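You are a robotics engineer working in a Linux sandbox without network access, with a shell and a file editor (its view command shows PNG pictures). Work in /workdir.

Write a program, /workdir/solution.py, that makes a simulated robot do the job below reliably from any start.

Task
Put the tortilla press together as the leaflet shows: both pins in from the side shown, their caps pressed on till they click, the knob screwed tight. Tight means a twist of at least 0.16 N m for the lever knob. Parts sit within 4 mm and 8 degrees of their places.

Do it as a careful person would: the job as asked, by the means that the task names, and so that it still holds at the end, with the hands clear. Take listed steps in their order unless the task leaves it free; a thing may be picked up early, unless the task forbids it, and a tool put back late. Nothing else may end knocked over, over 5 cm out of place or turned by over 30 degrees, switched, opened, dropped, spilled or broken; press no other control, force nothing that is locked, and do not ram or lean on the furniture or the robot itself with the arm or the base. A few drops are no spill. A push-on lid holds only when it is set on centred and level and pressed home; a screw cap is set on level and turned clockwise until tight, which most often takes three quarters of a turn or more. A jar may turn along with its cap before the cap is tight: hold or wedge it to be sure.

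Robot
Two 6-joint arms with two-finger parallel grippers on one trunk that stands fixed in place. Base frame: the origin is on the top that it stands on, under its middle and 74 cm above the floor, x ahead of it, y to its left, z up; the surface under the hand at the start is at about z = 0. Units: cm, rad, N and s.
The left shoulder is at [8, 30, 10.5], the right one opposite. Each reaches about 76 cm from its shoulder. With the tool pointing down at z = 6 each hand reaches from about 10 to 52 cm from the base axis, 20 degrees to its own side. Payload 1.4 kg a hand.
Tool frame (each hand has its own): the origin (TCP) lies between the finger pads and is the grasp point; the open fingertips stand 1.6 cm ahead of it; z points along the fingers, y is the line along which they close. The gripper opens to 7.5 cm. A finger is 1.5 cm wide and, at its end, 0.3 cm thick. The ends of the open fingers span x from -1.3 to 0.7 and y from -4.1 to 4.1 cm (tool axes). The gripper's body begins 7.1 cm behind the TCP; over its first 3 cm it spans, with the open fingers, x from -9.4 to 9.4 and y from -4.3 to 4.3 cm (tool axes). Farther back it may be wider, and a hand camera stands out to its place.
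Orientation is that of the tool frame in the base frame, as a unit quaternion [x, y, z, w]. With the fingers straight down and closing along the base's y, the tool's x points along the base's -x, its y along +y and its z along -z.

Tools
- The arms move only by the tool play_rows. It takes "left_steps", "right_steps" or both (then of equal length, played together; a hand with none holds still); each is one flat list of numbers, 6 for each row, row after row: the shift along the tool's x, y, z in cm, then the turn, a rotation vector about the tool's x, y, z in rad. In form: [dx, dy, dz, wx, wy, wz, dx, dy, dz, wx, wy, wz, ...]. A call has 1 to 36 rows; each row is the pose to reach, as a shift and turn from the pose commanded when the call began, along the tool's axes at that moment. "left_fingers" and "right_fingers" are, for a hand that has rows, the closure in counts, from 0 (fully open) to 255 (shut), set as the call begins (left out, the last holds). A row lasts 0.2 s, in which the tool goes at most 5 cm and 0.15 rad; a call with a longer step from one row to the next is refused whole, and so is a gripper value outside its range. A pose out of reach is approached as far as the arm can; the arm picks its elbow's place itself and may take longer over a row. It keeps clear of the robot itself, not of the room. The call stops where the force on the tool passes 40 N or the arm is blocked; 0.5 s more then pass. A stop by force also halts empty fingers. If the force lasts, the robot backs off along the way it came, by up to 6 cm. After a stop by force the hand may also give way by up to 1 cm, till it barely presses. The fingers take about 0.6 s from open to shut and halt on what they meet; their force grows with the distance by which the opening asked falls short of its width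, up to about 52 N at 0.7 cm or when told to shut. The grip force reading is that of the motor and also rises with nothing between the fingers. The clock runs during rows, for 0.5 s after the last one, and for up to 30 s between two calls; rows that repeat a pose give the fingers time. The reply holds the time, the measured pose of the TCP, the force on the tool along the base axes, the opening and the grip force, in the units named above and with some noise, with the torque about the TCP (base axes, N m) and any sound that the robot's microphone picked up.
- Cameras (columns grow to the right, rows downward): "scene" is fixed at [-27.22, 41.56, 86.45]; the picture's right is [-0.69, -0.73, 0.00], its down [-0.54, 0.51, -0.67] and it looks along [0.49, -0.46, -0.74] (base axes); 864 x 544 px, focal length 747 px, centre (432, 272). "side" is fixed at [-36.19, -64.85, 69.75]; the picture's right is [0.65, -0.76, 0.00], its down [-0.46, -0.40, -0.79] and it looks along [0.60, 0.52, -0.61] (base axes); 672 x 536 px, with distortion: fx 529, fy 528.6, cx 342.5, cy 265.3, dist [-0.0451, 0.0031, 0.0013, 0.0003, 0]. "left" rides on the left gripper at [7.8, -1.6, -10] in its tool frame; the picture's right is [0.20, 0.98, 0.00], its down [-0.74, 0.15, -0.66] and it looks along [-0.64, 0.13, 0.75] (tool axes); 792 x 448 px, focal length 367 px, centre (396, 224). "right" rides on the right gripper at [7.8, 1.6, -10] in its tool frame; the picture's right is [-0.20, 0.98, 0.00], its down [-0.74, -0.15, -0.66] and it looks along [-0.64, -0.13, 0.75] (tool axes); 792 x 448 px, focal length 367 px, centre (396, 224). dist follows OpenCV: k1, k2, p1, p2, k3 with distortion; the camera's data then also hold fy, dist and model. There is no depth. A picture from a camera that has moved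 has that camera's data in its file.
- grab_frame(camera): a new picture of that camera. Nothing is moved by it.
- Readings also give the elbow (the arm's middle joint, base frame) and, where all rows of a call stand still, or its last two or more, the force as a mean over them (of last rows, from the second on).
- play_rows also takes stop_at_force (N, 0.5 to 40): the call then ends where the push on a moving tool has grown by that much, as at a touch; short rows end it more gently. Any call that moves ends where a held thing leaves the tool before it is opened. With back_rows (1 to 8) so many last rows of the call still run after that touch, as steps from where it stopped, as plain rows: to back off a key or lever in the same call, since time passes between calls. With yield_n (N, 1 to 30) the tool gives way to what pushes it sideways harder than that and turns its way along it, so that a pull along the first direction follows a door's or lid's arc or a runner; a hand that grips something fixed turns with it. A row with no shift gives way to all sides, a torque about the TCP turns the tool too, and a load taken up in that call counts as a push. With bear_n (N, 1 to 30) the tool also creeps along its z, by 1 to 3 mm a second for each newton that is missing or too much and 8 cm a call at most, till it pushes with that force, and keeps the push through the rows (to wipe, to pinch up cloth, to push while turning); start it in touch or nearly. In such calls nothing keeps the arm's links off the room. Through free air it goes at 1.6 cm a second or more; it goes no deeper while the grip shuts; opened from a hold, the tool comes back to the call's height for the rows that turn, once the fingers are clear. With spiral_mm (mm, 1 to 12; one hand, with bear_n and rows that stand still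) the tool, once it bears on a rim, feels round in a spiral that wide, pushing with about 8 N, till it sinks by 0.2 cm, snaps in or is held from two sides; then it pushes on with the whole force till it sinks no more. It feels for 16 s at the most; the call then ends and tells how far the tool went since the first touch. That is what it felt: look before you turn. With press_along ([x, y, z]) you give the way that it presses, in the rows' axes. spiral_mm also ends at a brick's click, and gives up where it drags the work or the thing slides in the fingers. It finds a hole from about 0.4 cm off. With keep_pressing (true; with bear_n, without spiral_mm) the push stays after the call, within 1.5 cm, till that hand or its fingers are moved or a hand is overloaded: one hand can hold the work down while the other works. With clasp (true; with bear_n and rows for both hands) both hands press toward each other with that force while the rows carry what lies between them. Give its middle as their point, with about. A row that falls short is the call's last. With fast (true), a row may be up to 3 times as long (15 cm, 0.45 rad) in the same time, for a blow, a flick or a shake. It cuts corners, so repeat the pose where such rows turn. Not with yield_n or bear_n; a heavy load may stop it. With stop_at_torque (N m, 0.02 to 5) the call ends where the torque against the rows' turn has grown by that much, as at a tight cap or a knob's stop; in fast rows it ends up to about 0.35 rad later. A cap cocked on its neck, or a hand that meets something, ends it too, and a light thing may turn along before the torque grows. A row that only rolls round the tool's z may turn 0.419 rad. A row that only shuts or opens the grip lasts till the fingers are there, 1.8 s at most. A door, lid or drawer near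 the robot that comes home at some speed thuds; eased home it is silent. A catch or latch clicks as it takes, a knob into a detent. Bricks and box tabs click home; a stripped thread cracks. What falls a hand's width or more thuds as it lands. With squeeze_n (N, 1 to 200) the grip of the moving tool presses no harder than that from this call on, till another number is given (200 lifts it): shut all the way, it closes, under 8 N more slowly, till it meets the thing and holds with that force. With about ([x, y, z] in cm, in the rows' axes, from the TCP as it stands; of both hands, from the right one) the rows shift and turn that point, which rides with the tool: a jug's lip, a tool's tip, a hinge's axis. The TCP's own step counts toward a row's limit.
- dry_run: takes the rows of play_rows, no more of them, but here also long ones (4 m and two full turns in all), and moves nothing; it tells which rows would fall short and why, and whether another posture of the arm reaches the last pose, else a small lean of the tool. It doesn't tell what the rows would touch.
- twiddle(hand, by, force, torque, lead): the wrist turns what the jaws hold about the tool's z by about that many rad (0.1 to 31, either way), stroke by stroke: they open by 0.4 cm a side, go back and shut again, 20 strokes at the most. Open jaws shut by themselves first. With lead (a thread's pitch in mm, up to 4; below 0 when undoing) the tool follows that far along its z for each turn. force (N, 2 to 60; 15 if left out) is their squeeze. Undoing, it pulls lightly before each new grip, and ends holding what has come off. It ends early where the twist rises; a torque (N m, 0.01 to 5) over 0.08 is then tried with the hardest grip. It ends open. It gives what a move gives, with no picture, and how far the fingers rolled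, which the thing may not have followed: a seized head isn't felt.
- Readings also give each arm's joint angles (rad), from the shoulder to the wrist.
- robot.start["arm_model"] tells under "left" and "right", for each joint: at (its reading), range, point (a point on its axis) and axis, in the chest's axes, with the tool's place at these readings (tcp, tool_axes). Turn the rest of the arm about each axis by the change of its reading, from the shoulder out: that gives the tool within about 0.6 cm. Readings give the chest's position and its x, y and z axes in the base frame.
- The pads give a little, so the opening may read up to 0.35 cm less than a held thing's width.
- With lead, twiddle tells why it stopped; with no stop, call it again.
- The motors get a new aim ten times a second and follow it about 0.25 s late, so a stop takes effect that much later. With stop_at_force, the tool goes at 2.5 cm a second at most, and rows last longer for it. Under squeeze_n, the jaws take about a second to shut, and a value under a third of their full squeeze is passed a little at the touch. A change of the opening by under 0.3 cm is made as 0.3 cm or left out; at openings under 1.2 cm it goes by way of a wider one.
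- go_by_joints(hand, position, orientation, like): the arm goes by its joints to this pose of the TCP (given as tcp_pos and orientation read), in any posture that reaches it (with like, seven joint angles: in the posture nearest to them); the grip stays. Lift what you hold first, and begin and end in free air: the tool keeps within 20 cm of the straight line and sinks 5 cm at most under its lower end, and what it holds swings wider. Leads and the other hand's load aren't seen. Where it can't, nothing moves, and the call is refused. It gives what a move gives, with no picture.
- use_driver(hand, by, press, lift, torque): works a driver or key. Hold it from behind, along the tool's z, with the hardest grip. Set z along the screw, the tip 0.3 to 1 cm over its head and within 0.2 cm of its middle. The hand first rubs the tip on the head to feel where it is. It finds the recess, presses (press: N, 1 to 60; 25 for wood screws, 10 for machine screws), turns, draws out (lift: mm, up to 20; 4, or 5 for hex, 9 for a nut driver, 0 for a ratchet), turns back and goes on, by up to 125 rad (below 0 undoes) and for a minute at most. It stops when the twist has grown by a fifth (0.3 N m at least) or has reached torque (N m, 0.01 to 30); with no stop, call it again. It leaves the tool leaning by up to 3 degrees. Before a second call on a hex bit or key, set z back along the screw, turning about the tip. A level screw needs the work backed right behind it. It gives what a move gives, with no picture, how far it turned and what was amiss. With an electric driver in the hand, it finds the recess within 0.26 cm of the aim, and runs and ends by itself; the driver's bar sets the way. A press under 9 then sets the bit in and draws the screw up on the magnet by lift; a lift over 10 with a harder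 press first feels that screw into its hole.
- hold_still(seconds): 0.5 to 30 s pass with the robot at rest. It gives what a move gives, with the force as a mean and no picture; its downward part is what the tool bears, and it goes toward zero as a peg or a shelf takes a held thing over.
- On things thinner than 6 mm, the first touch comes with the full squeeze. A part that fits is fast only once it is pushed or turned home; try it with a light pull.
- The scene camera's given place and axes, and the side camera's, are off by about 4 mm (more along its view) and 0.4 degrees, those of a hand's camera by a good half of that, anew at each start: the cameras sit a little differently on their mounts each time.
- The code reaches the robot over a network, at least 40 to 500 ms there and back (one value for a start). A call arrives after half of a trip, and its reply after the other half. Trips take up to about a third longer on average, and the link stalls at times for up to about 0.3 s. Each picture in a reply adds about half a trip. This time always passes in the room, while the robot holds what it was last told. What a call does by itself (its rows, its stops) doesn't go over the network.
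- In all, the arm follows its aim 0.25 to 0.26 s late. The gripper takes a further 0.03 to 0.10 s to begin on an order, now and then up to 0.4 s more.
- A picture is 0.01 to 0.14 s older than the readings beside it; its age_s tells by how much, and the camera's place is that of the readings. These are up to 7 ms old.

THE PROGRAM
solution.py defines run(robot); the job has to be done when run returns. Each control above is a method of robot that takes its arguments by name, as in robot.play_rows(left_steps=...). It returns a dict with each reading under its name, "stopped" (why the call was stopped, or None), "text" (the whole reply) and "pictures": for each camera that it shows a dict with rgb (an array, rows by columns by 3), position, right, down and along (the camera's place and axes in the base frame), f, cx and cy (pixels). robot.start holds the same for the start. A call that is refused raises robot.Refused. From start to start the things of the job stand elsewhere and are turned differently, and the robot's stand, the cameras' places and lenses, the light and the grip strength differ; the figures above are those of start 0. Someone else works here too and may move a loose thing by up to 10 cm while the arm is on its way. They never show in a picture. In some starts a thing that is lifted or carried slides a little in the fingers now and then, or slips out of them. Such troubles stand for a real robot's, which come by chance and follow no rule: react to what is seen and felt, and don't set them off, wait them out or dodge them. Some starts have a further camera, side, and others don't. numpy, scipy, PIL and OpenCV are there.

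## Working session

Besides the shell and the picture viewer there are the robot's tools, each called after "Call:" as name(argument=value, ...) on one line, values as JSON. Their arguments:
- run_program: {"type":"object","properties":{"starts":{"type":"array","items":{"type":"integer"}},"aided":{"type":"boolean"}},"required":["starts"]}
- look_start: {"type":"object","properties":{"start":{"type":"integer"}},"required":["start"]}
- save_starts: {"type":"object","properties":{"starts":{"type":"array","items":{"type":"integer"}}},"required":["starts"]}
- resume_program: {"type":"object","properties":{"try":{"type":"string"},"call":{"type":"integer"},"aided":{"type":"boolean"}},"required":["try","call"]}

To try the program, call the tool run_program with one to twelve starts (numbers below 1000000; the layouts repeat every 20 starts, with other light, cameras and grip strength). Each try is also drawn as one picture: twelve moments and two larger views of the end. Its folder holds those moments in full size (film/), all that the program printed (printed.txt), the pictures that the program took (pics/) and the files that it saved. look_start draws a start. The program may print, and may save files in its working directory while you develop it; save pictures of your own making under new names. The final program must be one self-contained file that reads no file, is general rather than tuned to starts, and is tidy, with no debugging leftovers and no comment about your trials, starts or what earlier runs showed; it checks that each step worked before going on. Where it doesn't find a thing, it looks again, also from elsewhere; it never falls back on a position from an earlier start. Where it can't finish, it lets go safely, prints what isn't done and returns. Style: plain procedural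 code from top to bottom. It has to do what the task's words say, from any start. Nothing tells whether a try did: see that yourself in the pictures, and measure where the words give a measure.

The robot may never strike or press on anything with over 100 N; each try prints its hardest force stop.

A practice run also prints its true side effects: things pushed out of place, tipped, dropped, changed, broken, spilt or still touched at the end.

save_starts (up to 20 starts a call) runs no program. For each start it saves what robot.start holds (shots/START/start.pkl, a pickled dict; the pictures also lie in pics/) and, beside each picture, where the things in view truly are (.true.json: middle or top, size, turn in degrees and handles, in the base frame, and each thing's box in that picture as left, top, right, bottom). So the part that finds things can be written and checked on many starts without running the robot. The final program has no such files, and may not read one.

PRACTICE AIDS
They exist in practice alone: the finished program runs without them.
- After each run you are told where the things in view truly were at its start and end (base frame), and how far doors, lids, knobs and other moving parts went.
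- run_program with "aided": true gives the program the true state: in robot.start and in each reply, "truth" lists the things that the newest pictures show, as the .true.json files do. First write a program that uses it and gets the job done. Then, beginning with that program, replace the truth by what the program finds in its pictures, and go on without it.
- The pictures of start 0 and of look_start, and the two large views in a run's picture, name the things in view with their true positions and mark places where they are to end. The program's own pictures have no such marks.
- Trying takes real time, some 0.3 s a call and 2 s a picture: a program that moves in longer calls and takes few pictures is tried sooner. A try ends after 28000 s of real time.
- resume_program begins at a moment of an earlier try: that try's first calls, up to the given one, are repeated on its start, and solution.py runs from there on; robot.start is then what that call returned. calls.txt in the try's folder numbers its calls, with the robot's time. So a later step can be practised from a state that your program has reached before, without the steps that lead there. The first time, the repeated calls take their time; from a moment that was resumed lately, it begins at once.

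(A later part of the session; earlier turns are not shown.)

```bash
cd /workdir; cat src/d_motion.py
```

```text
# ---------------------------------------------------------------- keeping clear

def rim_distance(points):
    """How far points are from the nearest tray rim, seen from above."""
    return np.min([np.abs((np.abs(apply(inv(T), points)[..., :2]) - TRAY_HALF).max(-1) + 0.6) - 0.6
                   for T in S['trays'].values()], 0)


def room_distance(points):
    """How far points are from the table, the trays, the trunk, and the room kept free round the trays for what stands there."""
    x, y, z = np.moveaxis(points, -1, 0)
    left, right = [S['trays'][hand][:2, 3] for hand in HANDS]
    beyond = np.maximum(y - left[1], right[1] - y) - TRAY_HALF[1]
    far = max(left[0], right[0]) + TRAY_HALF[0]
    return np.min([z - TRAY_FLOOR, np.maximum(rim_distance(points), z - 1.6),
                   np.maximum(2.5 - beyond, z - 7.5), np.maximum(7 - beyond, z - 12.5),
                   np.maximum((far + 0.5 * z - x) / 1.12, np.abs(y - (left[1] + right[1]) / 2) - 23),
                   np.hypot(x + 0.3 * np.maximum(z - 8, 0), y) - np.where(z < 10, 5.5, 3.5)], 0)


def things_distance(points, ignore=()):
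    d = np.full(len(points), 20.)
    for name in S['things']:
        if name not in ignore:
            local = apply(inv(place(name)), points)
            corners = MODELS[kind(name)]['edges'][:, :3]
            near = (np.maximum(corners.min(0) - local, local - corners.max(0)) < 10).all(1)
            if near.any():
                d[near] = np.minimum(d[near], distance_to(MODELS[kind(name)], local[near]))
    return d


def between(a, b):
    """The least gap between each ball of a and the balls of b."""
    return (norm(a[..., None, :3] - b[..., None, :, :3], axis=-1) - b[..., None, :, 3]).min(-1) - a[..., 3]


def clearance(hand, joints, opening, ignore=()):
    """The room left round an arm for each row of true joint angles. Fingers and load may come 1 cm nearer than the rest."""
    held = held_by(hand)
    balls = body_balls(hand, joints, opening)
    room = between(balls[:, HAND_BALLS], balls[:, SHOULDER_BALLS]).min(1)
    allowance = np.zeros(balls.shape[1])
    allowance[FINGER_BALLS], allowance[SHOULDER_BALLS] = 1, 9
    if held and held not in ignore:
        points = MODELS[kind(held)]['edges'][:, :3]
        points = apply(relative(held, hand), points[::len(points) // 40 + 1])
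        cargo = apply(chain(hand, joints)[0], points)
        balls = np.hstack([balls, np.pad(cargo, ((0, 0), (0, 0), (0, 1)))])
        allowance = np.r_[allowance, np.ones(len(points))]
    things = things_distance(balls[..., :3].reshape(-1, 3), (held, *ignore)).reshape(balls.shape[:2])
    fixed = np.minimum(room_distance(balls[..., :3]), things) - balls[..., 3] + allowance
    other = between(balls, body_balls(OTHER[hand], true_joints(OTHER[hand]), gap(OTHER[hand])))
    return np.minimum(room, (fixed if OTHER[hand] in ignore else np.minimum(fixed, other)).min(1))


def can_be_at(hand, T, opening, ignore=(), margin=0.1):
    """Whether a hand reaches a pose and has room there, once the other arm is out of the way."""
    q, spare = solve_arm(hand, T)
    return spare > margin and clearance(hand, [q], opening, (OTHER[hand], *ignore))[0] > 0.7


# ---------------------------------------------------------------- moving

STIFFNESS = np.array([8000, 8000, 8000, 1000, 1000, 1000.])  # of the joints, N cm a rad
STICTION = np.array([6, 10, 12, 7, 4, 4]) / 1000             # rad
DOWN = frame(R=np.diag([-1., 1, -1]))


def take_in(reply):
    """Note a reply's readings, and whether a held thing is gone."""
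    S['reply'] = reply
    for hand in HANDS:
        note_joints(hand, tool_reading(reply, hand))
    return reply


def check_grips():
    for hand in HANDS:
        name = held_by(hand)
        if name and gap(hand) < 0.5 * WIDTH[kind(name)]:
            T = place(name)
            believe(name, 'table', lying(kind(name), *apply(T, MIDDLE[kind(name)])[:2], heading(T)), 3, 20)
            raise RuntimeError(f'the {kind(name)} slipped out of the {hand} hand')


def play(paths, **options):
    """Lead one or both hands through lists of poses as they are read. False if that was cut short."""
    n = max(map(len, paths.values()))
    for first in range(0, n, 20):
        part = {hand: (poses + poses[-1:] * n)[first:min(n, first + 20)] for hand, poses in paths.items()}
        steps = {hand + '_steps': [float(v) for T in poses for v in diff(np.eye(4), inv(S[hand]['command']) @ T)]
                 for hand, poses in part.items()}
        reply = take_in(S['robot'].play_rows(**steps, **options))
        cut = reply['stopped'] or 'out of reach' in reply['text']
        for hand, poses in part.items():
            S[hand]['command'] = tool_reading(reply, hand) if cut else poses[-1]
        trace('play', part, options, reply)
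        if cut:
            take_in(S['robot'].hold_still(seconds=0.5))
        check_grips()
        if cut:
            return False
    return True


def rows(hand, stations, pace=4.):
    """Rows of at most pace cm from the commanded pose through a list of true joint angles."""
    q = solve_arm(hand, S[hand]['command'], S[hand]['q'])[0]
    q, poses = q + joint_errors(hand, q, S['x']), [S[hand]['command']]
    for goal in stations:
        n, longest = 0, 2
        while longest > 1:
            n = max(n + 1, int(n * longest))
            leg = [as_read(hand, step) for step in np.linspace(q, goal, n + 1)[1:]]
            longest = max(max(norm(d[:3]) / pace, norm(d[3:]) / 0.14) for d in map(diff, poses[-1:] + leg, leg))
        q, poses = goal, poses + leg
    return poses[1:]


def joints_at(hand, T):
    q, margin = solve_arm(hand, T, S[hand]['q'])
    if margin < -0.06:
        raise RuntimeError(f'the {hand} hand cannot reach')
    return q


def straight(hand, T):
    """Joint angles along the straight line from where the tool is to T."""
    here = tool_pose(hand)
    d = diff(here, T)
    n = int(max(norm(d[:3]) / 3, norm(d[3:]) / 0.13)) + 1
    return [joints_at(hand, moved(here, d * (k + 1) / n)) for k in range(n)]


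def glide(hand, T, pace=1.5, **options):
    return play({hand: rows(hand, straight(hand, T), pace)}, **options)


def dither(q):
    """A fading tremble about q that frees the joints from their friction."""
    return [q + a * STICTION for a in (1, 1, -0.75, -0.75, 0.5, 0.5, -0.25, -0.25, 0)]


def settle(hand, T, tolerance=0.1, pace=1.5):
    """Bring the tool to T through free air, and take out what it rests off its command."""
    for k in range(4):
        stations = straight(hand, T)
        if not play({hand: rows(hand, stations + dither(stations[-1]), pace)}):
            return False
        miss = diff(tool_pose(hand), T)
        trace('settle', hand, miss)
        if norm(miss[:3]) > 2:
            return False
        miss = norm(miss * [1, 1, 1, 5, 5, 5])
        command = S[hand]['command']
        S[hand]['command'] = moved(command, np.clip(miss / 0.2, 0.3, 1) * diff(command, tool_reading(S['reply'], hand)))
        if miss < tolerance:
            break
    return miss < 0.3


def pushing(hand, T, point, force):
    """The joint angles to command so that the springy arm, held up at T, pushes on a point without tilting."""
    q = joints_at(hand, T)
    _, axes, points = chain(hand, q)
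    return q + np.cross(axes, point - points) @ force / STIFFNESS


def relax(*hands):
    """Command the hands to where they are, so that they stop pushing."""
    play({hand: rows(hand, [true_joints(hand)], 1.5) for hand in hands})


def fingers(hand, opening):
    return {hand + '_fingers': int(round(255 * (1 - opening / 7.5)))}


def set_fingers(hand, opening, **options):
    play({hand: [S[hand]['command']] * 3}, **fingers(hand, opening), **options)


def raised(hand, q, z):
    T = chain(hand, q)[0]
    limits = S[hand]['range']
    return np.clip(solve_arm(hand, shift(z=max(0, z - T[2, 3])) @ T, q)[0], np.minimum(q, limits[:, 0] + 0.1),
                   np.maximum(q, limits[:, 1] - 0.1))


def route(hand, goal, opening):
    """Stations in joint angles that lead to goal clear of everything, or None: direct, raised, or found by random trees."""
    start, limits, rng = true_joints(hand), S[hand]['range'], S['rng']
    ends = clearance(hand, [start, goal], opening) - 0.4

    def free(*stations):
        joints = np.vstack([np.linspace(a, b, int(np.abs(b - a).max() / 0.04) + 2) for a, b in zip(stations, stations[1:])])
        needed = np.min([end + 8 * np.abs(joints - q)[:, :5].max(1) for end, q in zip(ends, (start, goal))], 0)
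        return (clearance(hand, joints, opening) > np.minimum(needed, 2.5)).all()

    if ends[1] < 0:
        return None
    if free(start, goal):
        return [goal]
    for z in (9, 12, 15, 19):
        stations = [raised(hand, start, z), raised(hand, goal, z), goal]
        if free(start, *stations):
            return stations
    trees = [[start]], [[goal]]
    for k in range(300):
        path = trees[k % 2][rng.integers(len(trees[k % 2]))]
        q = np.clip(path[-1] + rng.normal(0, 0.25, 6) - (0, 0.1, 0, 0, 0, 0), limits[:, 0] + 0.1, limits[:, 1] - 0.1)
        if q[2] > 0.8 and free(path[-1], q):
            trees[k % 2].append(path + [q])
            meeting = min(trees[1 - k % 2], key=lambda other: norm((other[-1] - q)[:4]))
            if free(q, meeting[-1]):
                stations = (path + [q] + meeting[::-1])[::1 - 2 * (k % 2)]
                for j in range(len(stations) - 2, 0, -1):
                    if free(stations[j - 1], stations[j + 1]):
                        del stations[j]
                return stations[1:]
    return None


def follow(hand, stations, opening=None):
    poses = rows(hand, [q for q in stations for _ in range(2)][:-1], 3 if held_by(hand) else 4.8)
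    options = {} if opening is None else fingers(hand, opening)
    wait = [S[hand]['command']] * (0 if opening is None else int(abs(opening - gap(hand)) / 3))
    if not play({hand: wait + poses}, **options):
        raise RuntimeError(f'the {hand} hand was stopped on its way')
    reading = tool_reading(S['reply'], hand)
    if norm(diff(S[hand]['command'], reading)[:3]) > 0.5:
        S[hand]['command'] = reading


def travel(hand, T, opening=None, ask=True):
    """Go to T by a free way, asking the other hand to make room if need be; empty fingers take an opening."""
    goal, margin = solve_arm(hand, T)
    stations = route(hand, goal, gap(hand) if opening is None else opening) if margin > 0 else None
    if stations:
        follow(hand, stations, opening)
    elif margin > 0 and ask and not held_by(OTHER[hand]):
        park(OTHER[hand])
        travel(hand, T, opening, ask=False)
    else:
        raise RuntimeError(f'the {hand} hand found no free way')


def park(hand):
    """Take a hand out of the other one's way, to hang over its own side."""
    if abs(tool_pose(hand)[1, 3]) < 27 or tool_pose(hand)[2, 3] < 9:
        travel(hand, shift(30, SIDE[hand] * 31, 16) @ DOWN @ turn(y=-15), ask=False)


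# ---------------------------------------------------------------- looking

def landmarks(name, near=None, within=4.):
    """Some points on a thing, all over it or near a place."""
    points = apply(place(name), MODELS[kind(name)]['edges'][:, :3])
    if near is not None:
        points = points[norm(points - near, axis=1) < within]
    return points[::len(points) // 16 + 1]


def viewpoints(hand, marks, side, distance, opening):
    """Reachable tool poses, the best first, from which the hand's camera sees marks ({thing: points}) from a side."""
    rng, n = S['rng'], 8000
    points = np.vstack(list(marks.values()))
    centre, camera = points.mean(0), mount(hand)
    out = centre - S[hand]['point'][0]
    tilts = np.c_[rng.normal(0, 0.4, (n, 2)), np.zeros(n)]
    yaws = np.outer(np.arctan2(out[1], out[0]) + rng.uniform(-2.3, 2.3, n), (0, 0, 1))
    R = Rotation.from_rotvec(yaws).as_matrix() @ DOWN[:3, :3] @ Rotation.from_rotvec(tilts).as_matrix()
    rays = np.c_[rng.uniform(-0.7, 0.7, n), rng.uniform(-0.45, 0.15, n), np.ones(n)]
    ranges = distance + rng.exponential(5, n)
    sights = np.einsum('nij,nj->ni', R @ camera[:3, :3], unit(rays))
    eyes = centre - sights * ranges[:, None]
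    origins = eyes - R @ camera[:3, 3]
    local = np.einsum('nji,npj->npi', R, points - origins[:, None])
    seen = apply(inv(camera), local)
    lost = (np.abs(seen[..., :2]) > seen[..., 2:] * [0.95, 0.52]).any(2)
    own_fingers = model(*[hull(piece) for piece in finger_pieces(opening)])
    lost |= hidden(own_fingers, camera[:3, 3], local.reshape(-1, 3)).reshape(lost.shape)
    cost = 2 * ranges / distance + (np.arccos(-sights @ unit(side)) / 0.6) ** 2 + 0.5 * rays[:, 0] ** 2 + 0.3 * norm(tilts, axis=1)
    cost += 0.15 * norm(R - tool_pose(hand)[:3, :3], axis=(1, 2))
    own = body_balls(hand, true_joints(hand), opening)[HAND_BALLS]
    own[:, :3] = apply(inv(tool_pose(hand)), own[:, :3])
    other = body_balls(OTHER[hand], true_joints(OTHER[hand]), gap(OTHER[hand]))
    free = []
    for k in np.argsort(cost + 5 * lost.mean(1))[:2500]:
        T = frame(origins[k], R[k])
        balls = np.c_[apply(T, own[:, :3]), own[:, 3]]
        if between(balls, other).min() < 3 or (balls[:, 2] - balls[:, 3]).min() < (6 if opening > 7 else 3):
            continue
        q, margin = solve_arm(hand, T)
        if margin < 0.12 or clearance(hand, [q], opening)[0] < 3:
            continue
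        lines = points - eyes[k]
        along = np.clip((other[:, :3] - eyes[k]) @ lines.T / (lines ** 2).sum(1), 0, 1)
        lost[k] |= (norm(eyes[k] + along[..., None] * lines - other[:, None, :3], axis=2) < 0.9 * other[:, 3:]).any(0)
        owners = np.repeat(list(marks), [len(p) for p in marks.values()])
        for name in S['things']:
            back = inv(place(name))
            lost[k] |= hidden(MODELS[kind(name)], apply(back, eyes[k]), apply(back, points)) & (owners != name)
        free.append((cost[k] + 5 * lost[k].mean(), k, T))
        if len(free) == 25:
            break
    return [T for _, _, T in sorted(free)]


def view(hand, marks, side, distance, opening=1.3):
    """Take a picture of marks with an empty hand's camera."""
    for T in viewpoints(hand, marks, side, distance, opening)[:9:3]:
        stations = route(hand, solve_arm(hand, T)[0], opening)
        if stations:
            follow(hand, stations, opening)
            pic = snap(hand)
            if gap(hand) > 7.45:
                observe_fingers(pic)
            return pic
    return None
```

```bash
cd /workdir; cat src/e_handling.py
```

```text
# ---------------------------------------------------------------- searching

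USER = dict(base='right', plate='left', lever='right', pin='right', cap='left', knob='right')
VIEW_DISTANCE = dict(base=26, plate=23, lever=24, pin=17, cap=17, knob=18)


def overview():
    return [snap(camera) for camera in ('scene', 'side') if camera in S['cameras']]


def usual_area(what):
    """The middle and half size of the area where a kind of part is laid out."""
    if what == 'base':
        return np.mean([T[:2, 3] for T in S['trays'].values()], 0) - (3, 0), (18, 11)
    return S['trays'][USER[what]][:2, 3], TRAY_HALF


def new_fits(pic, name, centre, half):
    """Fits of a lying thing, but for those that only show another, known thing."""
    eye, fits = pic['pose'][:3, 3], []
    for score, T in search(pic, kind(name), centre, half):
        middle = apply(T, MIDDLE[kind(name)])
        twins = [apply(place(other), MIDDLE[kind(name)]) for other in S['things'] if other != name and kind(other) == kind(name)]
        if all(norm(np.cross(twin - eye, unit(middle - eye))) > (1.3 if kind(name) == 'cap' else 3) for twin in twins):
            fits.append((score, T))
    return fits


def guesses(hand, name, last):
    """Poses to look for a thing at: where it was, what the fixed cameras show, then all over the table."""
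    what = kind(name)
    centre, half = usual_area(what)
    if last is not None:
        yield last
    for area in ((centre, half), ((28, usual_area('base')[0][1]), (26, 48))):
        tried = []
        fits = [fit for pic in overview() for fit in new_fits(pic, name, *area)]
        for score, T in sorted(fits, key=lambda fit: -fit[0]):
            if score > 0.33 and len(tried) < 3 and all(norm(diff(T, other) * [1, 1, 1, 5, 5, 5 * (what == 'base')]) > 7 for other in tried):
                tried.append(T)
                yield T
    spots = list(itertools.product((14, 28, 42), usual_area('base')[0][1] + np.arange(-2.5, 2.6) * 15))
    for x, y in sorted(spots, key=lambda spot: norm(spot - (centre if last is None else last[:2, 3])))[:12]:
        yield lying(what, x, y, 0)


def recognise(pic, name, guess):
    """Take the best fit of a lying thing round a guess, if there is a good one."""
    what, results = kind(name), []
    for k, T in enumerate([guess] + [T for _, T in new_fits(pic, name, apply(guess, MIDDLE[what]), (10, 10))[:3]]):
        believe(name, 'table', T, (1.2, 1.2, 0.06), (0.3, 2 if what in ('pin', 'cap') else 0.3, 7))
        results.append((match(pic, name)[0], k, T))
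    score, _, T = max(results)
    believe(name, 'table', T, (1.2, 1.2, 0.06), (0.3, 2 if what in ('pin', 'cap') else 0.3, 7))
    if score > GOOD_FIT[what] + 0.05:
        correct(*match(pic, name)[1])
    else:
        del S['things'][name]
    trace('observe', pic, name, score, 'new')
    return name in S['things']


def find(hand, name):
    """Look for a lying thing until a hand's camera shows it."""
    what = kind(name)
    last = level(place(name)) if name in S['things'] else None
    S['things'].pop(name, None)
    for guess in guesses(hand, name, last):
        marks = apply(guess, MODELS[what]['edges'][::len(MODELS[what]['edges']) // 12, :3])
        ring = apply(guess, MIDDLE[what]) + 4 * spokes(np.array([0, 0, 1.]), 8)
        pic = view(hand, {name: np.vstack([marks, ring])}, (-0.3, 0.35 * SIDE[hand] * (what == 'base'), 1), VIEW_DISTANCE[what], 7.5)
        if pic and recognise(pic, name, guess):
            return
    raise RuntimeError(f'the {what} was not found')


def look_at_base(hand, side):
    pic = view(hand, {'base': landmarks('base')}, side, VIEW_DISTANCE['base'], 7.5)
    return bool(pic) and observe(pic, 'base')


def survey():
    """Find the trays and the base, and learn the arms' errors by looking at the base from several sides."""
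    if not find_trays(overview()):
        play({hand: rows(hand, [S[hand]['q'] + (0, -0.5, 0, -0.2, 0, 0)]) for hand in HANDS})
        if not find_trays(overview()):
            raise RuntimeError('the trays were not found')
    find('right', 'base')
    for hand, side in (('right', (0.6, -0.5, 1)), ('right', (-0.6, -1, 1)), ('left', (-0.3, 0.35, 1)), ('left', (0.6, 0.6, 1))):
        park(OTHER[hand])
        if not look_at_base(hand, side):
            find(hand, 'base')


# ---------------------------------------------------------------- picking up and putting down

def gripping(point, yaw=0., roll=0., lean=0., pad=0.):
    """The tool's pose with a spot on its pads at a point: pointing down, then leant forward, rolled and yawed."""
    return shift(*point) @ turn(z=yaw) @ turn(x=roll) @ DOWN @ turn(y=-lean) @ shift(z=-pad)


ROLLS = (0, -12, 12, -24, 24)
GRIPS = dict(
    base=[gripping((x, 0, z - 0.2), yaw, 0, lean, 0.3) for lean in (10, 30, -10) for x, z in (LOW, TALL) for yaw in (0, 180)],
    plate=[gripping((-0.7, 0, 2.45), yaw, 0, lean, 0.7) for yaw in (0, 180) for lean in (0, 15)],
    lever=[gripping((-11.3, 0, 0), yaw, 0, lean, 0.95) for yaw in (0, 180) for lean in (0, 15)],
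    pin=[gripping((-0.1, 0, 0), yaw, 0, lean, 0.95) for yaw in (0, -7, -14, 180) for lean in (15, 7, 0, -7)],
    cap=[gripping((-0.15, 0, 0), yaw, 0, lean, 1) for yaw in (0, 10, 180) for lean in (25, 15, 7, 0)],
    knob=[gripping((0, 0, 2.45), yaw, 0, 0, 0.6) for yaw in (0, 30, -30, 60, -60, 90, -90, 120, -120, 150, -150, 180)])


def wide(what):
    """The opening with which a part is approached."""
    return min(7.5, WIDTH[what] + 2.6)


def resting(name):
    """A lying thing's pose; a round thing's is given with its z up, the knob's with no heading."""
    T = place(name)
    return frame(T[:3, 3]) if name == 'knob' else level(T) if kind(name) in ('pin', 'cap') else T


def usable_grips(hand, name, goals):
    """The grips with which a thing can be taken through all poses of one of the goals."""
    what = kind(name)
    return [G for G in GRIPS[what] if any(all(can_be_at(hand, T @ G, WIDTH[what], THINGS) for T in goal) for goal in goals)]


def first_grip(hand, name, grips, *poses, margin=0.1):
    return next((G for G in grips if all(can_be_at(hand, T @ G, wide(kind(name)), [name], margin) for T in poses)), None)


def free_spots(name):
    """Poses in which a thing could lie clear of the rims and of the other things, the nearest first."""
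    what, here = kind(name), apply(place(name), MIDDLE[kind(name)])
    points = MODELS[what]['edges'][::6, :3]
    for dx, dy in sorted(itertools.product(np.arange(-16, 17, 2), repeat=2), key=norm):
        for a in sorted(range(-180, 180, 15), key=lambda a: abs(wrap(a - dict(pin=90, cap=-90).get(what, 0)))):
            T = lying(what, here[0] + dx, here[1] + dy, a)
            spread_out = apply(T, points)
            if rim_distance(spread_out).min() > 1.2 and room_distance(spread_out + (0, 0, 3)).min() > 1.5 \
                    and things_distance(spread_out, [name]).min() > 2:
                yield T


def grasp(hand, name, G):
    """Shut the fingers on a thing, looking at it on the way down."""
    what = kind(name)
    travel(hand, shift(z=5) @ resting(name) @ G, wide(what))
    for height in (2.2, 0):
        if not observe(snap(hand), name):
            glide(hand, shift(z=5 - 2 * height) @ tool_pose(hand))
            find(hand, name)
            raise RuntimeError(f'the {what} had moved')
        goal = shift(z=height) @ resting(name) @ G
        if not glide(hand, goal, stop_at_force=12) or not height and not settle(hand, goal, 0.13 if what in ('pin', 'cap') else 0.3):
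            glide(hand, shift(z=5) @ goal)
            raise RuntimeError(f'the fingers met something at the {what}')
    set_fingers(hand, WIDTH[what] + 0.5)
    set_fingers(hand, 0)
    trace('grasp', hand, name, diff(inv(G), relative(name, hand)))
    if not -0.5 < gap(hand) - WIDTH[what] < 0.25:
        set_fingers(hand, wide(what))
        glide(hand, shift(z=5) @ tool_pose(hand))
        raise RuntimeError(f'the grip on the {what} failed')
    squared = inv(G) @ turn(z=wrap(2 * heading(G)) / 2)
    believe(name, hand, squared, (0.2, 0.03, 0.2), (0.5, 2.5, 0.5))


def let_go(hand, on='table', spare=2.):
    """Stop pushing, open the fingers and lift them off the thing, which then counts as lying on another."""
    name = held_by(hand)
    relax(hand)
    T = relative(name, on)
    if on == 'table':
        T = lying(kind(name), *apply(T, MIDDLE[kind(name)])[:2], heading(T))
    believe(name, on, T, *(((0.7, 0.7, 0.05), (0.3, 0.3, 4)) if on == 'table' else (0.2, 1.5)))
    set_fingers(hand, min(7.5, WIDTH[kind(name)] + spare))
    glide(hand, shift(z=4) @ tool_pose(hand))


def holding(name, pose):
    """The tool's pose that puts the thing it holds at a pose."""
    return pose @ inv(relative(name, parent(name)))


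def set_down(hand, pose):
    name = held_by(hand)
    travel(hand, holding(name, shift(z=3) @ pose))
    settle(hand, holding(name, shift(z=1) @ pose), 0.3)
    glide(hand, holding(name, shift(z=-0.4) @ pose), 0.5)
    let_go(hand)


def pick_up(name, goals):
    """Lift a thing in a grip that suits one of the goals; where none can be had, lay it down better first."""
    hand = USER[kind(name)]
    if parent(name) == hand:
        return
    park(OTHER[hand])
    if name not in S['things']:
        find(hand, name)
    useful = usable_grips(hand, name, goals)
    if not useful:
        raise RuntimeError(f'the place for the {kind(name)} is out of reach')
    for _ in range(3):
        G, spot = first_grip(hand, name, useful, resting(name)), None
        if G is None:
            possible = [G for G in GRIPS[kind(name)] if first_grip(hand, name, [G], resting(name)) is not None]
            spots = (T for T in free_spots(name) if possible and first_grip(hand, name, useful, T, margin=0.25) is not None)
            spot = next((T for T in spots if first_grip(hand, name, possible, T) is not None), None)
            if spot is None:
                raise RuntimeError(f'the {kind(name)} cannot be gripped where it lies')
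            G = first_grip(hand, name, possible, spot)
        grasp(hand, name, G)
        glide(hand, shift(z=4.5) @ tool_pose(hand), 1)
        observe(snap(hand), name)
        if spot is None:
            return
        set_down(hand, spot)
    raise RuntimeError(f'the {kind(name)} could not be turned to a good grip')
```

```bash
cd /workdir; cat src/f_steps.py src/z_run.py
```

```text
# ---------------------------------------------------------------- the base

def base_way(sense):
    """Poses through which the base slides, turning one way or the other, to where both hands can work on it."""
    T, middle = place('base'), usual_area('base')[0][1]
    free = (S['trays']['left'][1, 3] - S['trays']['right'][1, 3]) / 2 - TRAY_HALF[1] - 2
    start, way = np.array([T[0, 3], T[1, 3], sense * (sense * heading(T) % 360)]), []
    for t in np.linspace(0, 1, 25):
        x, y, a = start + (np.array([27, 0, 0]) - start) * [min(1, 2 * t), t, t]
        spare = max(0, free - max(8.25, 12 * abs(np.sin(np.radians(a))) + 2.6 * abs(np.cos(np.radians(a)))))
        way.append(shift(x, y + min(1, 4 * t) * (np.clip(y, middle - spare, middle + spare) - y)) @ turn(z=a))
    return way


def set_out_base():
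    """Slide the base by a hinge until the tall one is the far one, as in the leaflet."""
    for _ in range(4):
        miss = diff(place('base'), base_way(1)[-1])
        if norm(miss[:2]) < 3.5 and abs(heading(place('base'))) < 8:
            return
        plans = []
        for sense, hand, (k, G) in itertools.product((1, -1), HANDS, enumerate(GRIPS['base'])):
            way, turning = base_way(sense), sense * heading(place('base')) % 360
            if turning < 220 and can_be_at(hand, shift(z=5) @ way[0] @ G, 7.5, THINGS):
                way = list(itertools.takewhile(lambda T: all(can_be_at(hand, shift(z=z) @ T @ G, 7.5, THINGS) for z in (0, 4)), way))
                plans.append(((25 - len(way)) * 10 + turning / 10 + k, sense, hand, k, way))
        if not plans or len(min(plans)[4]) < 4:
            raise RuntimeError('the base is out of reach')
        _, _, hand, k, way = min(plans)
        G = GRIPS['base'][k]
        park(OTHER[hand])
        grasp(hand, 'base', G)
        stations = [solve_arm(hand, T @ G)[0] for T in way[1:]]
        play({hand: rows(hand, stations + stations[-1:], 1)})
        let_go(hand, spare=3)
        if not look_at_base(hand, (-0.2, 0.4 * SIDE[hand], 1)):
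            find(hand, 'base')
    raise RuntimeError('the base did not come to its place')


# ---------------------------------------------------------------- the plate and the lever

SEAT = dict(plate=shift(-0.01, 0, 2.3), lever=shift(TALL[0], 0, TALL[1]) @ turn(y=-0.5))
KNUCKLE = dict(plate=(-10.2, 0, 1.05), lever=(0, 0, 0))
HINGE = {'plate': LOW, 'pin 1': LOW, 'cap 1': LOW, 'lever': TALL, 'pin 2': TALL, 'cap 2': TALL}


def on_axis(name, y=0.):
    """A point on the axis of a part's hinge, in the base's axes."""
    return np.array([HINGE[name][0], y, HINGE[name][1]])


def knuckle_miss(name):
    return apply(relative(name, 'base'), KNUCKLE[name]) - on_axis(name)


def watch(hand, names, near=None, side=None, distance=15):
    """Observe things with a hand's camera; given a spot and a side in the base's axes, go and look from there."""
    if near is None:
        pic = snap(hand)
    else:
        marks = {name: landmarks(name, apply(place('base'), near), 8 if kind(name) == 'pin' else 4.5) for name in names}
        pic = view(hand, marks, place('base')[:3, :3] @ side, distance)
    return bool(pic) and all([observe(pic, name) for name in names])


def lower_knuckle(hand, name):
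    """Lower a held part till its knuckle lies between the lugs and against the wall behind them."""
    helper, outward = OTHER[hand], np.sign(HINGE[name][0])

    def aim(x, y, z):
        return holding(name, place('base') @ shift(x * outward, y, z) @ SEAT[name])

    travel(hand, aim(-0.4, 0, 6.5 if name == 'plate' else 4.5))
    settle(hand, aim(-0.4, 0, 6.3 if name == 'plate' else 3.6), 0.3)
    watch(hand, [name, 'base'])
    watch(helper, ['base', name], on_axis(name) + (0, 0, 3), (0.3 * outward, SIDE[helper], 1), 18)
    settle(hand, aim(-0.4, 0, 3), 0.2)
    if not watch(helper, ['base', name], on_axis(name) + (0, 0, 1.5), (outward, 0, 0.9)):
        raise RuntimeError(f'the {name} was not seen over its hinge')
    for y in (0, 0.12, -0.12, 0.24, -0.24):
        settle(hand, aim(-0.4, y, 2.7), 0.06)
        settle(hand, aim(-0.4, y, 1.3), 1, 0.3)
        watch(helper, ['base', name])
        trace('note', 'knuckle', knuckle_miss(name))
        if knuckle_miss(name)[2] < 1.7:
            break
    else:
        glide(hand, aim(-0.4, 0, 4))
        raise RuntimeError(f'the {name} did not go between the lugs')
    settle(hand, aim(-0.3, y, 0.15), 1, 0.4)
    stations = [joints_at(hand, aim(x, y, z)) for x, z in ((0.6, 0.05), (0.6, -0.3))]
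    play({hand: rows(hand, dither(stations[0]) + dither(stations[1]), 0.4)})
    doubt('base', (0.1, 0.1, 0), (0, 0, 0.5))


def check_knuckle(name):
    helper, outward = OTHER[USER[name]], np.sign(HINGE[name][0])
    seen = watch(helper, ['base', name], on_axis(name), (0.2 * outward, 0.5 * SIDE[helper], 1))
    trace('note', 'seated', knuckle_miss(name))
    return seen and (np.abs(knuckle_miss(name)) < (0.13, 0.3, 0.35)).all()


def fit_hinged(name):
    hand = USER[name]
    pick_up(name, [[place('base') @ shift(z=z) @ SEAT[name] for z in (0, 4.5)]])
    lower_knuckle(hand, name)
    let_go(hand, 'base')
    if not check_knuckle(name):
        raise RuntimeError(f'the {name} is not in line with its hinge')


# ---------------------------------------------------------------- the pins

PIN_HOME = PIN_TIP - HEAD  # how far a pin's tip is past the first lug's face when its head touches that
FEELING = [(0, 0)] + [(r * np.cos(a), r * np.sin(a)) for r, n in ((0.13, 6), (0.26, 10)) for a in np.arange(n) * 2 * np.pi / n + np.pi / 2]


def pin_seat(name, depth=PIN_HOME, off=(0, 0)):
    """A pin's pose on the base with its tip so deep in the hinge."""
    return shift(*on_axis(name, depth - LUG_OUT - PIN_TIP) + (off[0], 0, off[1])) @ turn(z=90)


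def pin_tip(name):
    """Where a pin's tip is from the mouth of its bore, in the base's axes."""
    return apply(relative(name, 'base'), (PIN_TIP, 0, 0)) - on_axis(name, -LUG_OUT)


def rolled(seats):
    return [[place('base') @ T @ turn(x=roll) for T in seats] for roll in ROLLS]


def best_roll(name, seats):
    """The turn of a held round part about its axis that leaves the arm's joints most room at some seats."""
    room = [min(0.45, *(solve_arm(parent(name), holding(name, T))[1] for T in poses)) for poses in rolled(seats)]
    return turn(x=ROLLS[np.argmax(np.array(room) - np.abs(ROLLS) / 200)])


def thread_pin(name):
    """Line a held pin up with its bore, feel for the mouth and slide it through."""
    roll = best_roll(name, [pin_seat(name, -1.5), pin_seat(name, 5.5)])

    def aim(depth, off=(0, 0)):
        return holding(name, place('base') @ pin_seat(name, depth, off) @ roll)

    travel('right', aim(-2, (0, 1)))
    settle('right', aim(-1.2), 0.2)
    watch('right', ['base', name])
    for side in ((0, 0.5, 1), (-1, 0.1, 0.6)):
        watch('left', ['base', name], on_axis(name, -LUG_OUT), side)
        trace('note', 'tip', pin_tip(name))
    for off in FEELING:
        settle('right', aim(-0.3, off), 0.07)
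        play({'right': rows('right', dither(joints_at('right', aim(0.15, off))) + dither(joints_at('right', aim(0.9, off))), 0.3)})
        trace('note', 'feel', np.array(off), pin_tip(name))
        if pin_tip(name)[1] > 0.4:
            break
    else:
        glide('right', aim(-2))
        raise RuntimeError('the pin did not find its bore')
    force, off = 0.5, pin_tip(name)[::2]
    while pin_tip(name)[1] < 5 and force < 8:
        depth, T = pin_tip(name)[1], place(name)
        q = pushing('right', aim(min(depth + 1, 5.5), off), T[:3, 3], force * place('base')[:3, 1])
        play({'right': rows('right', [q] + dither(q), 0.4)})
        force = force + 1.5 if pin_tip(name)[1] < depth + 0.3 else max(0.5, force - 1.5)
        trace('note', 'push', force, pin_tip(name), np.degrees(diff(aim(0), tool_pose('right'))[3:]))
    relax('right')
    watch('left', ['base', name])
    trace('note', 'in', pin_tip(name))


BACKING = [shift(-HEAD - 0.15) @ turn(y=-tilt) @ gripping((0, 0, 0), yaw, pad=1.6)
           for tilt in (50, 40) for yaw in (-90, 90, -70, 70, -110, 110)]


def backing_pose(name):
    """The shut right fingers' pose, on a pin, in which their tips push on its head."""
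    for B in BACKING:
        if all(can_be_at('right', place('base') @ pin_seat(name, depth) @ B, 0, THINGS, 0.25) for depth in (3, PIN_HOME)):
            return B
    raise RuntimeError("the pin's head is out of reach")


def push_pin_home(name):
    B, depth = backing_pose(name), pin_tip(name)[1]
    travel('right', shift(z=2) @ place('base') @ pin_seat(name, depth - 1.5) @ B, 0)
    settle('right', place('base') @ pin_seat(name, depth - 0.6) @ B, 0.2)
    T = place('base') @ pin_seat(name)
    q = pushing('right', T @ B, T[:3, 3], 2 * T[:3, 0])
    play({'right': rows('right', [joints_at('right', T @ B), q] + dither(q), 0.4)})
    trace('note', 'home', diff(T @ B, tool_pose('right')))
    relax('right')


def fit_pin(name):
    pick_up(name, rolled([pin_seat(name, -2), pin_seat(name, 5.5)]))
    thread_pin(name)
    let_go('right', 'base', 1.4)
    push_pin_home(name)
    believe(name, 'base', pin_seat(name), (0.3, 0.03, 0.03), 0.3)
    glide('right', shift(y=-2, z=2) @ tool_pose('right'))
    watch('left', ['base', name], on_axis(name), (0, 0.3, 1))
    trace('note', 'pin', pin_tip(name))


# ---------------------------------------------------------------- the caps

def cap_seat(name, depth, off=(0, 0)):
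    """A cap's pose on the base with the pin's tip so deep in it."""
    return shift(*on_axis(name, PIN_HOME - LUG_OUT + CAP_HALF - depth) + (off[0], 0, off[1])) @ turn(z=-90)


def cap_depth(name):
    return cap_seat(name, 0)[1, 3] - relative(name, 'base')[1, 3]


def fit_cap(name):
    pin, seats = name.replace('cap', 'pin'), [cap_seat(name, -1.5), cap_seat(name, 1.3)]
    pick_up(name, rolled(seats))
    roll = best_roll(name, seats)

    def aim(depth, off=(0, 0)):
        return holding(name, place('base') @ cap_seat(name, depth, off) @ roll)

    travel('left', aim(-2, (0, 1)))
    settle('left', aim(-1), 0.2)
    watch('left', ['base', name])
    for side in ((0, -0.5, 1), (-1, -0.3, 0.6)):
        watch('right', ['base', pin, name], on_axis(name, LUG_OUT + 1), side)
        trace('note', 'cap', diff(cap_seat(name, 0) @ roll, relative(name, 'base')))
    push_pin_home(pin)
    back = tool_pose('right')
    settle('left', aim(-0.3), 0.07)
    play({'left': rows('left', dither(joints_at('left', aim(0.15))) + dither(joints_at('left', aim(0.9))), 0.3)})
    trace('note', 'cap', diff(cap_seat(name, 0) @ roll, relative(name, 'base')))
    axis, point = place('base')[:3, 1], place(name)[:3, 3]
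    for force in (3, 6, 10, 14, 18, 22, 26):
        T = aim(cap_depth(name))
        play({'left': rows('left', [pushing('left', T, point, -force * axis)], 1),
              'right': rows('right', [pushing('right', back, point, force * axis)], 1)})
        trace('note', 'press', force, diff(cap_seat(name, 0) @ roll, relative(name, 'base')), diff(back, tool_pose('right')),
              S['reply']['left_contact_force'], S['reply']['right_contact_force'])
        if 'click' in S['reply']['text']:
            break
    snap('left')
    relax(*HANDS)
    glide('right', shift(y=-2, z=2) @ tool_pose('right'))
    let_go('left', 'base', 1.4)
    watch('left', ['base', pin, name], on_axis(name), (0, 0.3, 1))
    trace('note', 'cap depth', cap_depth(name), pin_tip(pin))


# ---------------------------------------------------------------- the knob

def knob_seat(height, off=(0, 0)):
    return place('lever') @ shift(STUD + off[0], off[1], BOSS_TOP + height)


def knob_miss():
    return relative('knob', 'lever')[:3, 3] - (STUD, 0, BOSS_TOP)


def fit_knob():
    yaws = range(-180, 180, 15)
    pick_up('knob', [[knob_seat(z) @ turn(z=a) for z in (0, 3)] for a in yaws])
    yaw = max(yaws, key=lambda a: solve_arm('right', holding('knob', knob_seat(2) @ turn(z=a)))[1]
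              - 0.2 * abs(solve_arm('right', holding('knob', knob_seat(2) @ turn(z=a)))[0][5]))

    def aim(height, off=(0, 0)):
        return holding('knob', knob_seat(height, off) @ turn(z=yaw))

    travel('right', aim(3))
    settle('right', aim(2), 0.2)
    watch('right', ['knob', 'base', 'lever'])
    for side in ((0, 1, 0.6), (-1, 0.3, 0.6)):
        watch('left', ['base', 'lever', 'knob'], apply(SEAT['lever'], (STUD, 0, 2)), side)
        trace('note', 'knob', knob_miss())
    settle('right', aim(1.45), 0.07)
    play({'right': rows('right', dither(joints_at('right', aim(1))) + dither(joints_at('right', aim(0.5))), 0.3)})
    trace('note', 'knob', knob_miss())
    watch('left', ['lever', 'knob'])
    for _ in range(4):
        take_in(S['robot'].twiddle(hand='right', by=12, torque=0.28, lead=1))
        S['right']['command'] = tool_reading(S['reply'], 'right')
        trace('note', 'knob', knob_miss(), gap('right'), S['right']['q'])
        snap('left')
        if S['reply']['stopped']:
            break
    let_go('right', 'lever')
    watch('left', ['base', 'lever', 'knob'])
    trace('note', 'knob', knob_miss())


# ---------------------------------------------------------------- the job

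STEPS = [('find the base', survey), ('set the base out', set_out_base), ('fit the plate', fit_hinged, 'plate'),
         ('fit the first pin', fit_pin, 'pin 1'), ('fit the first cap', fit_cap, 'cap 1'), ('fit the lever', fit_hinged, 'lever'),
         ('fit the second pin', fit_pin, 'pin 2'), ('fit the second cap', fit_cap, 'cap 2'), ('fit the knob', fit_knob)]


def work_through(steps):
    for k, (words, step, *arguments) in enumerate(steps):
        trace('stage', words)
        for _ in range(3):
            try:
                step(*arguments)
                break
            except (RuntimeError, S['robot'].Refused) as trouble:
                print(f'Trouble ({words}): {trouble}')
                trace('note', 'TROUBLE', trouble)
        else:
            print('Not done:', ', '.join(step[0] for step in steps[k:]))
            return


def run(robot):
    begin(robot)
    work_through(STEPS)
```

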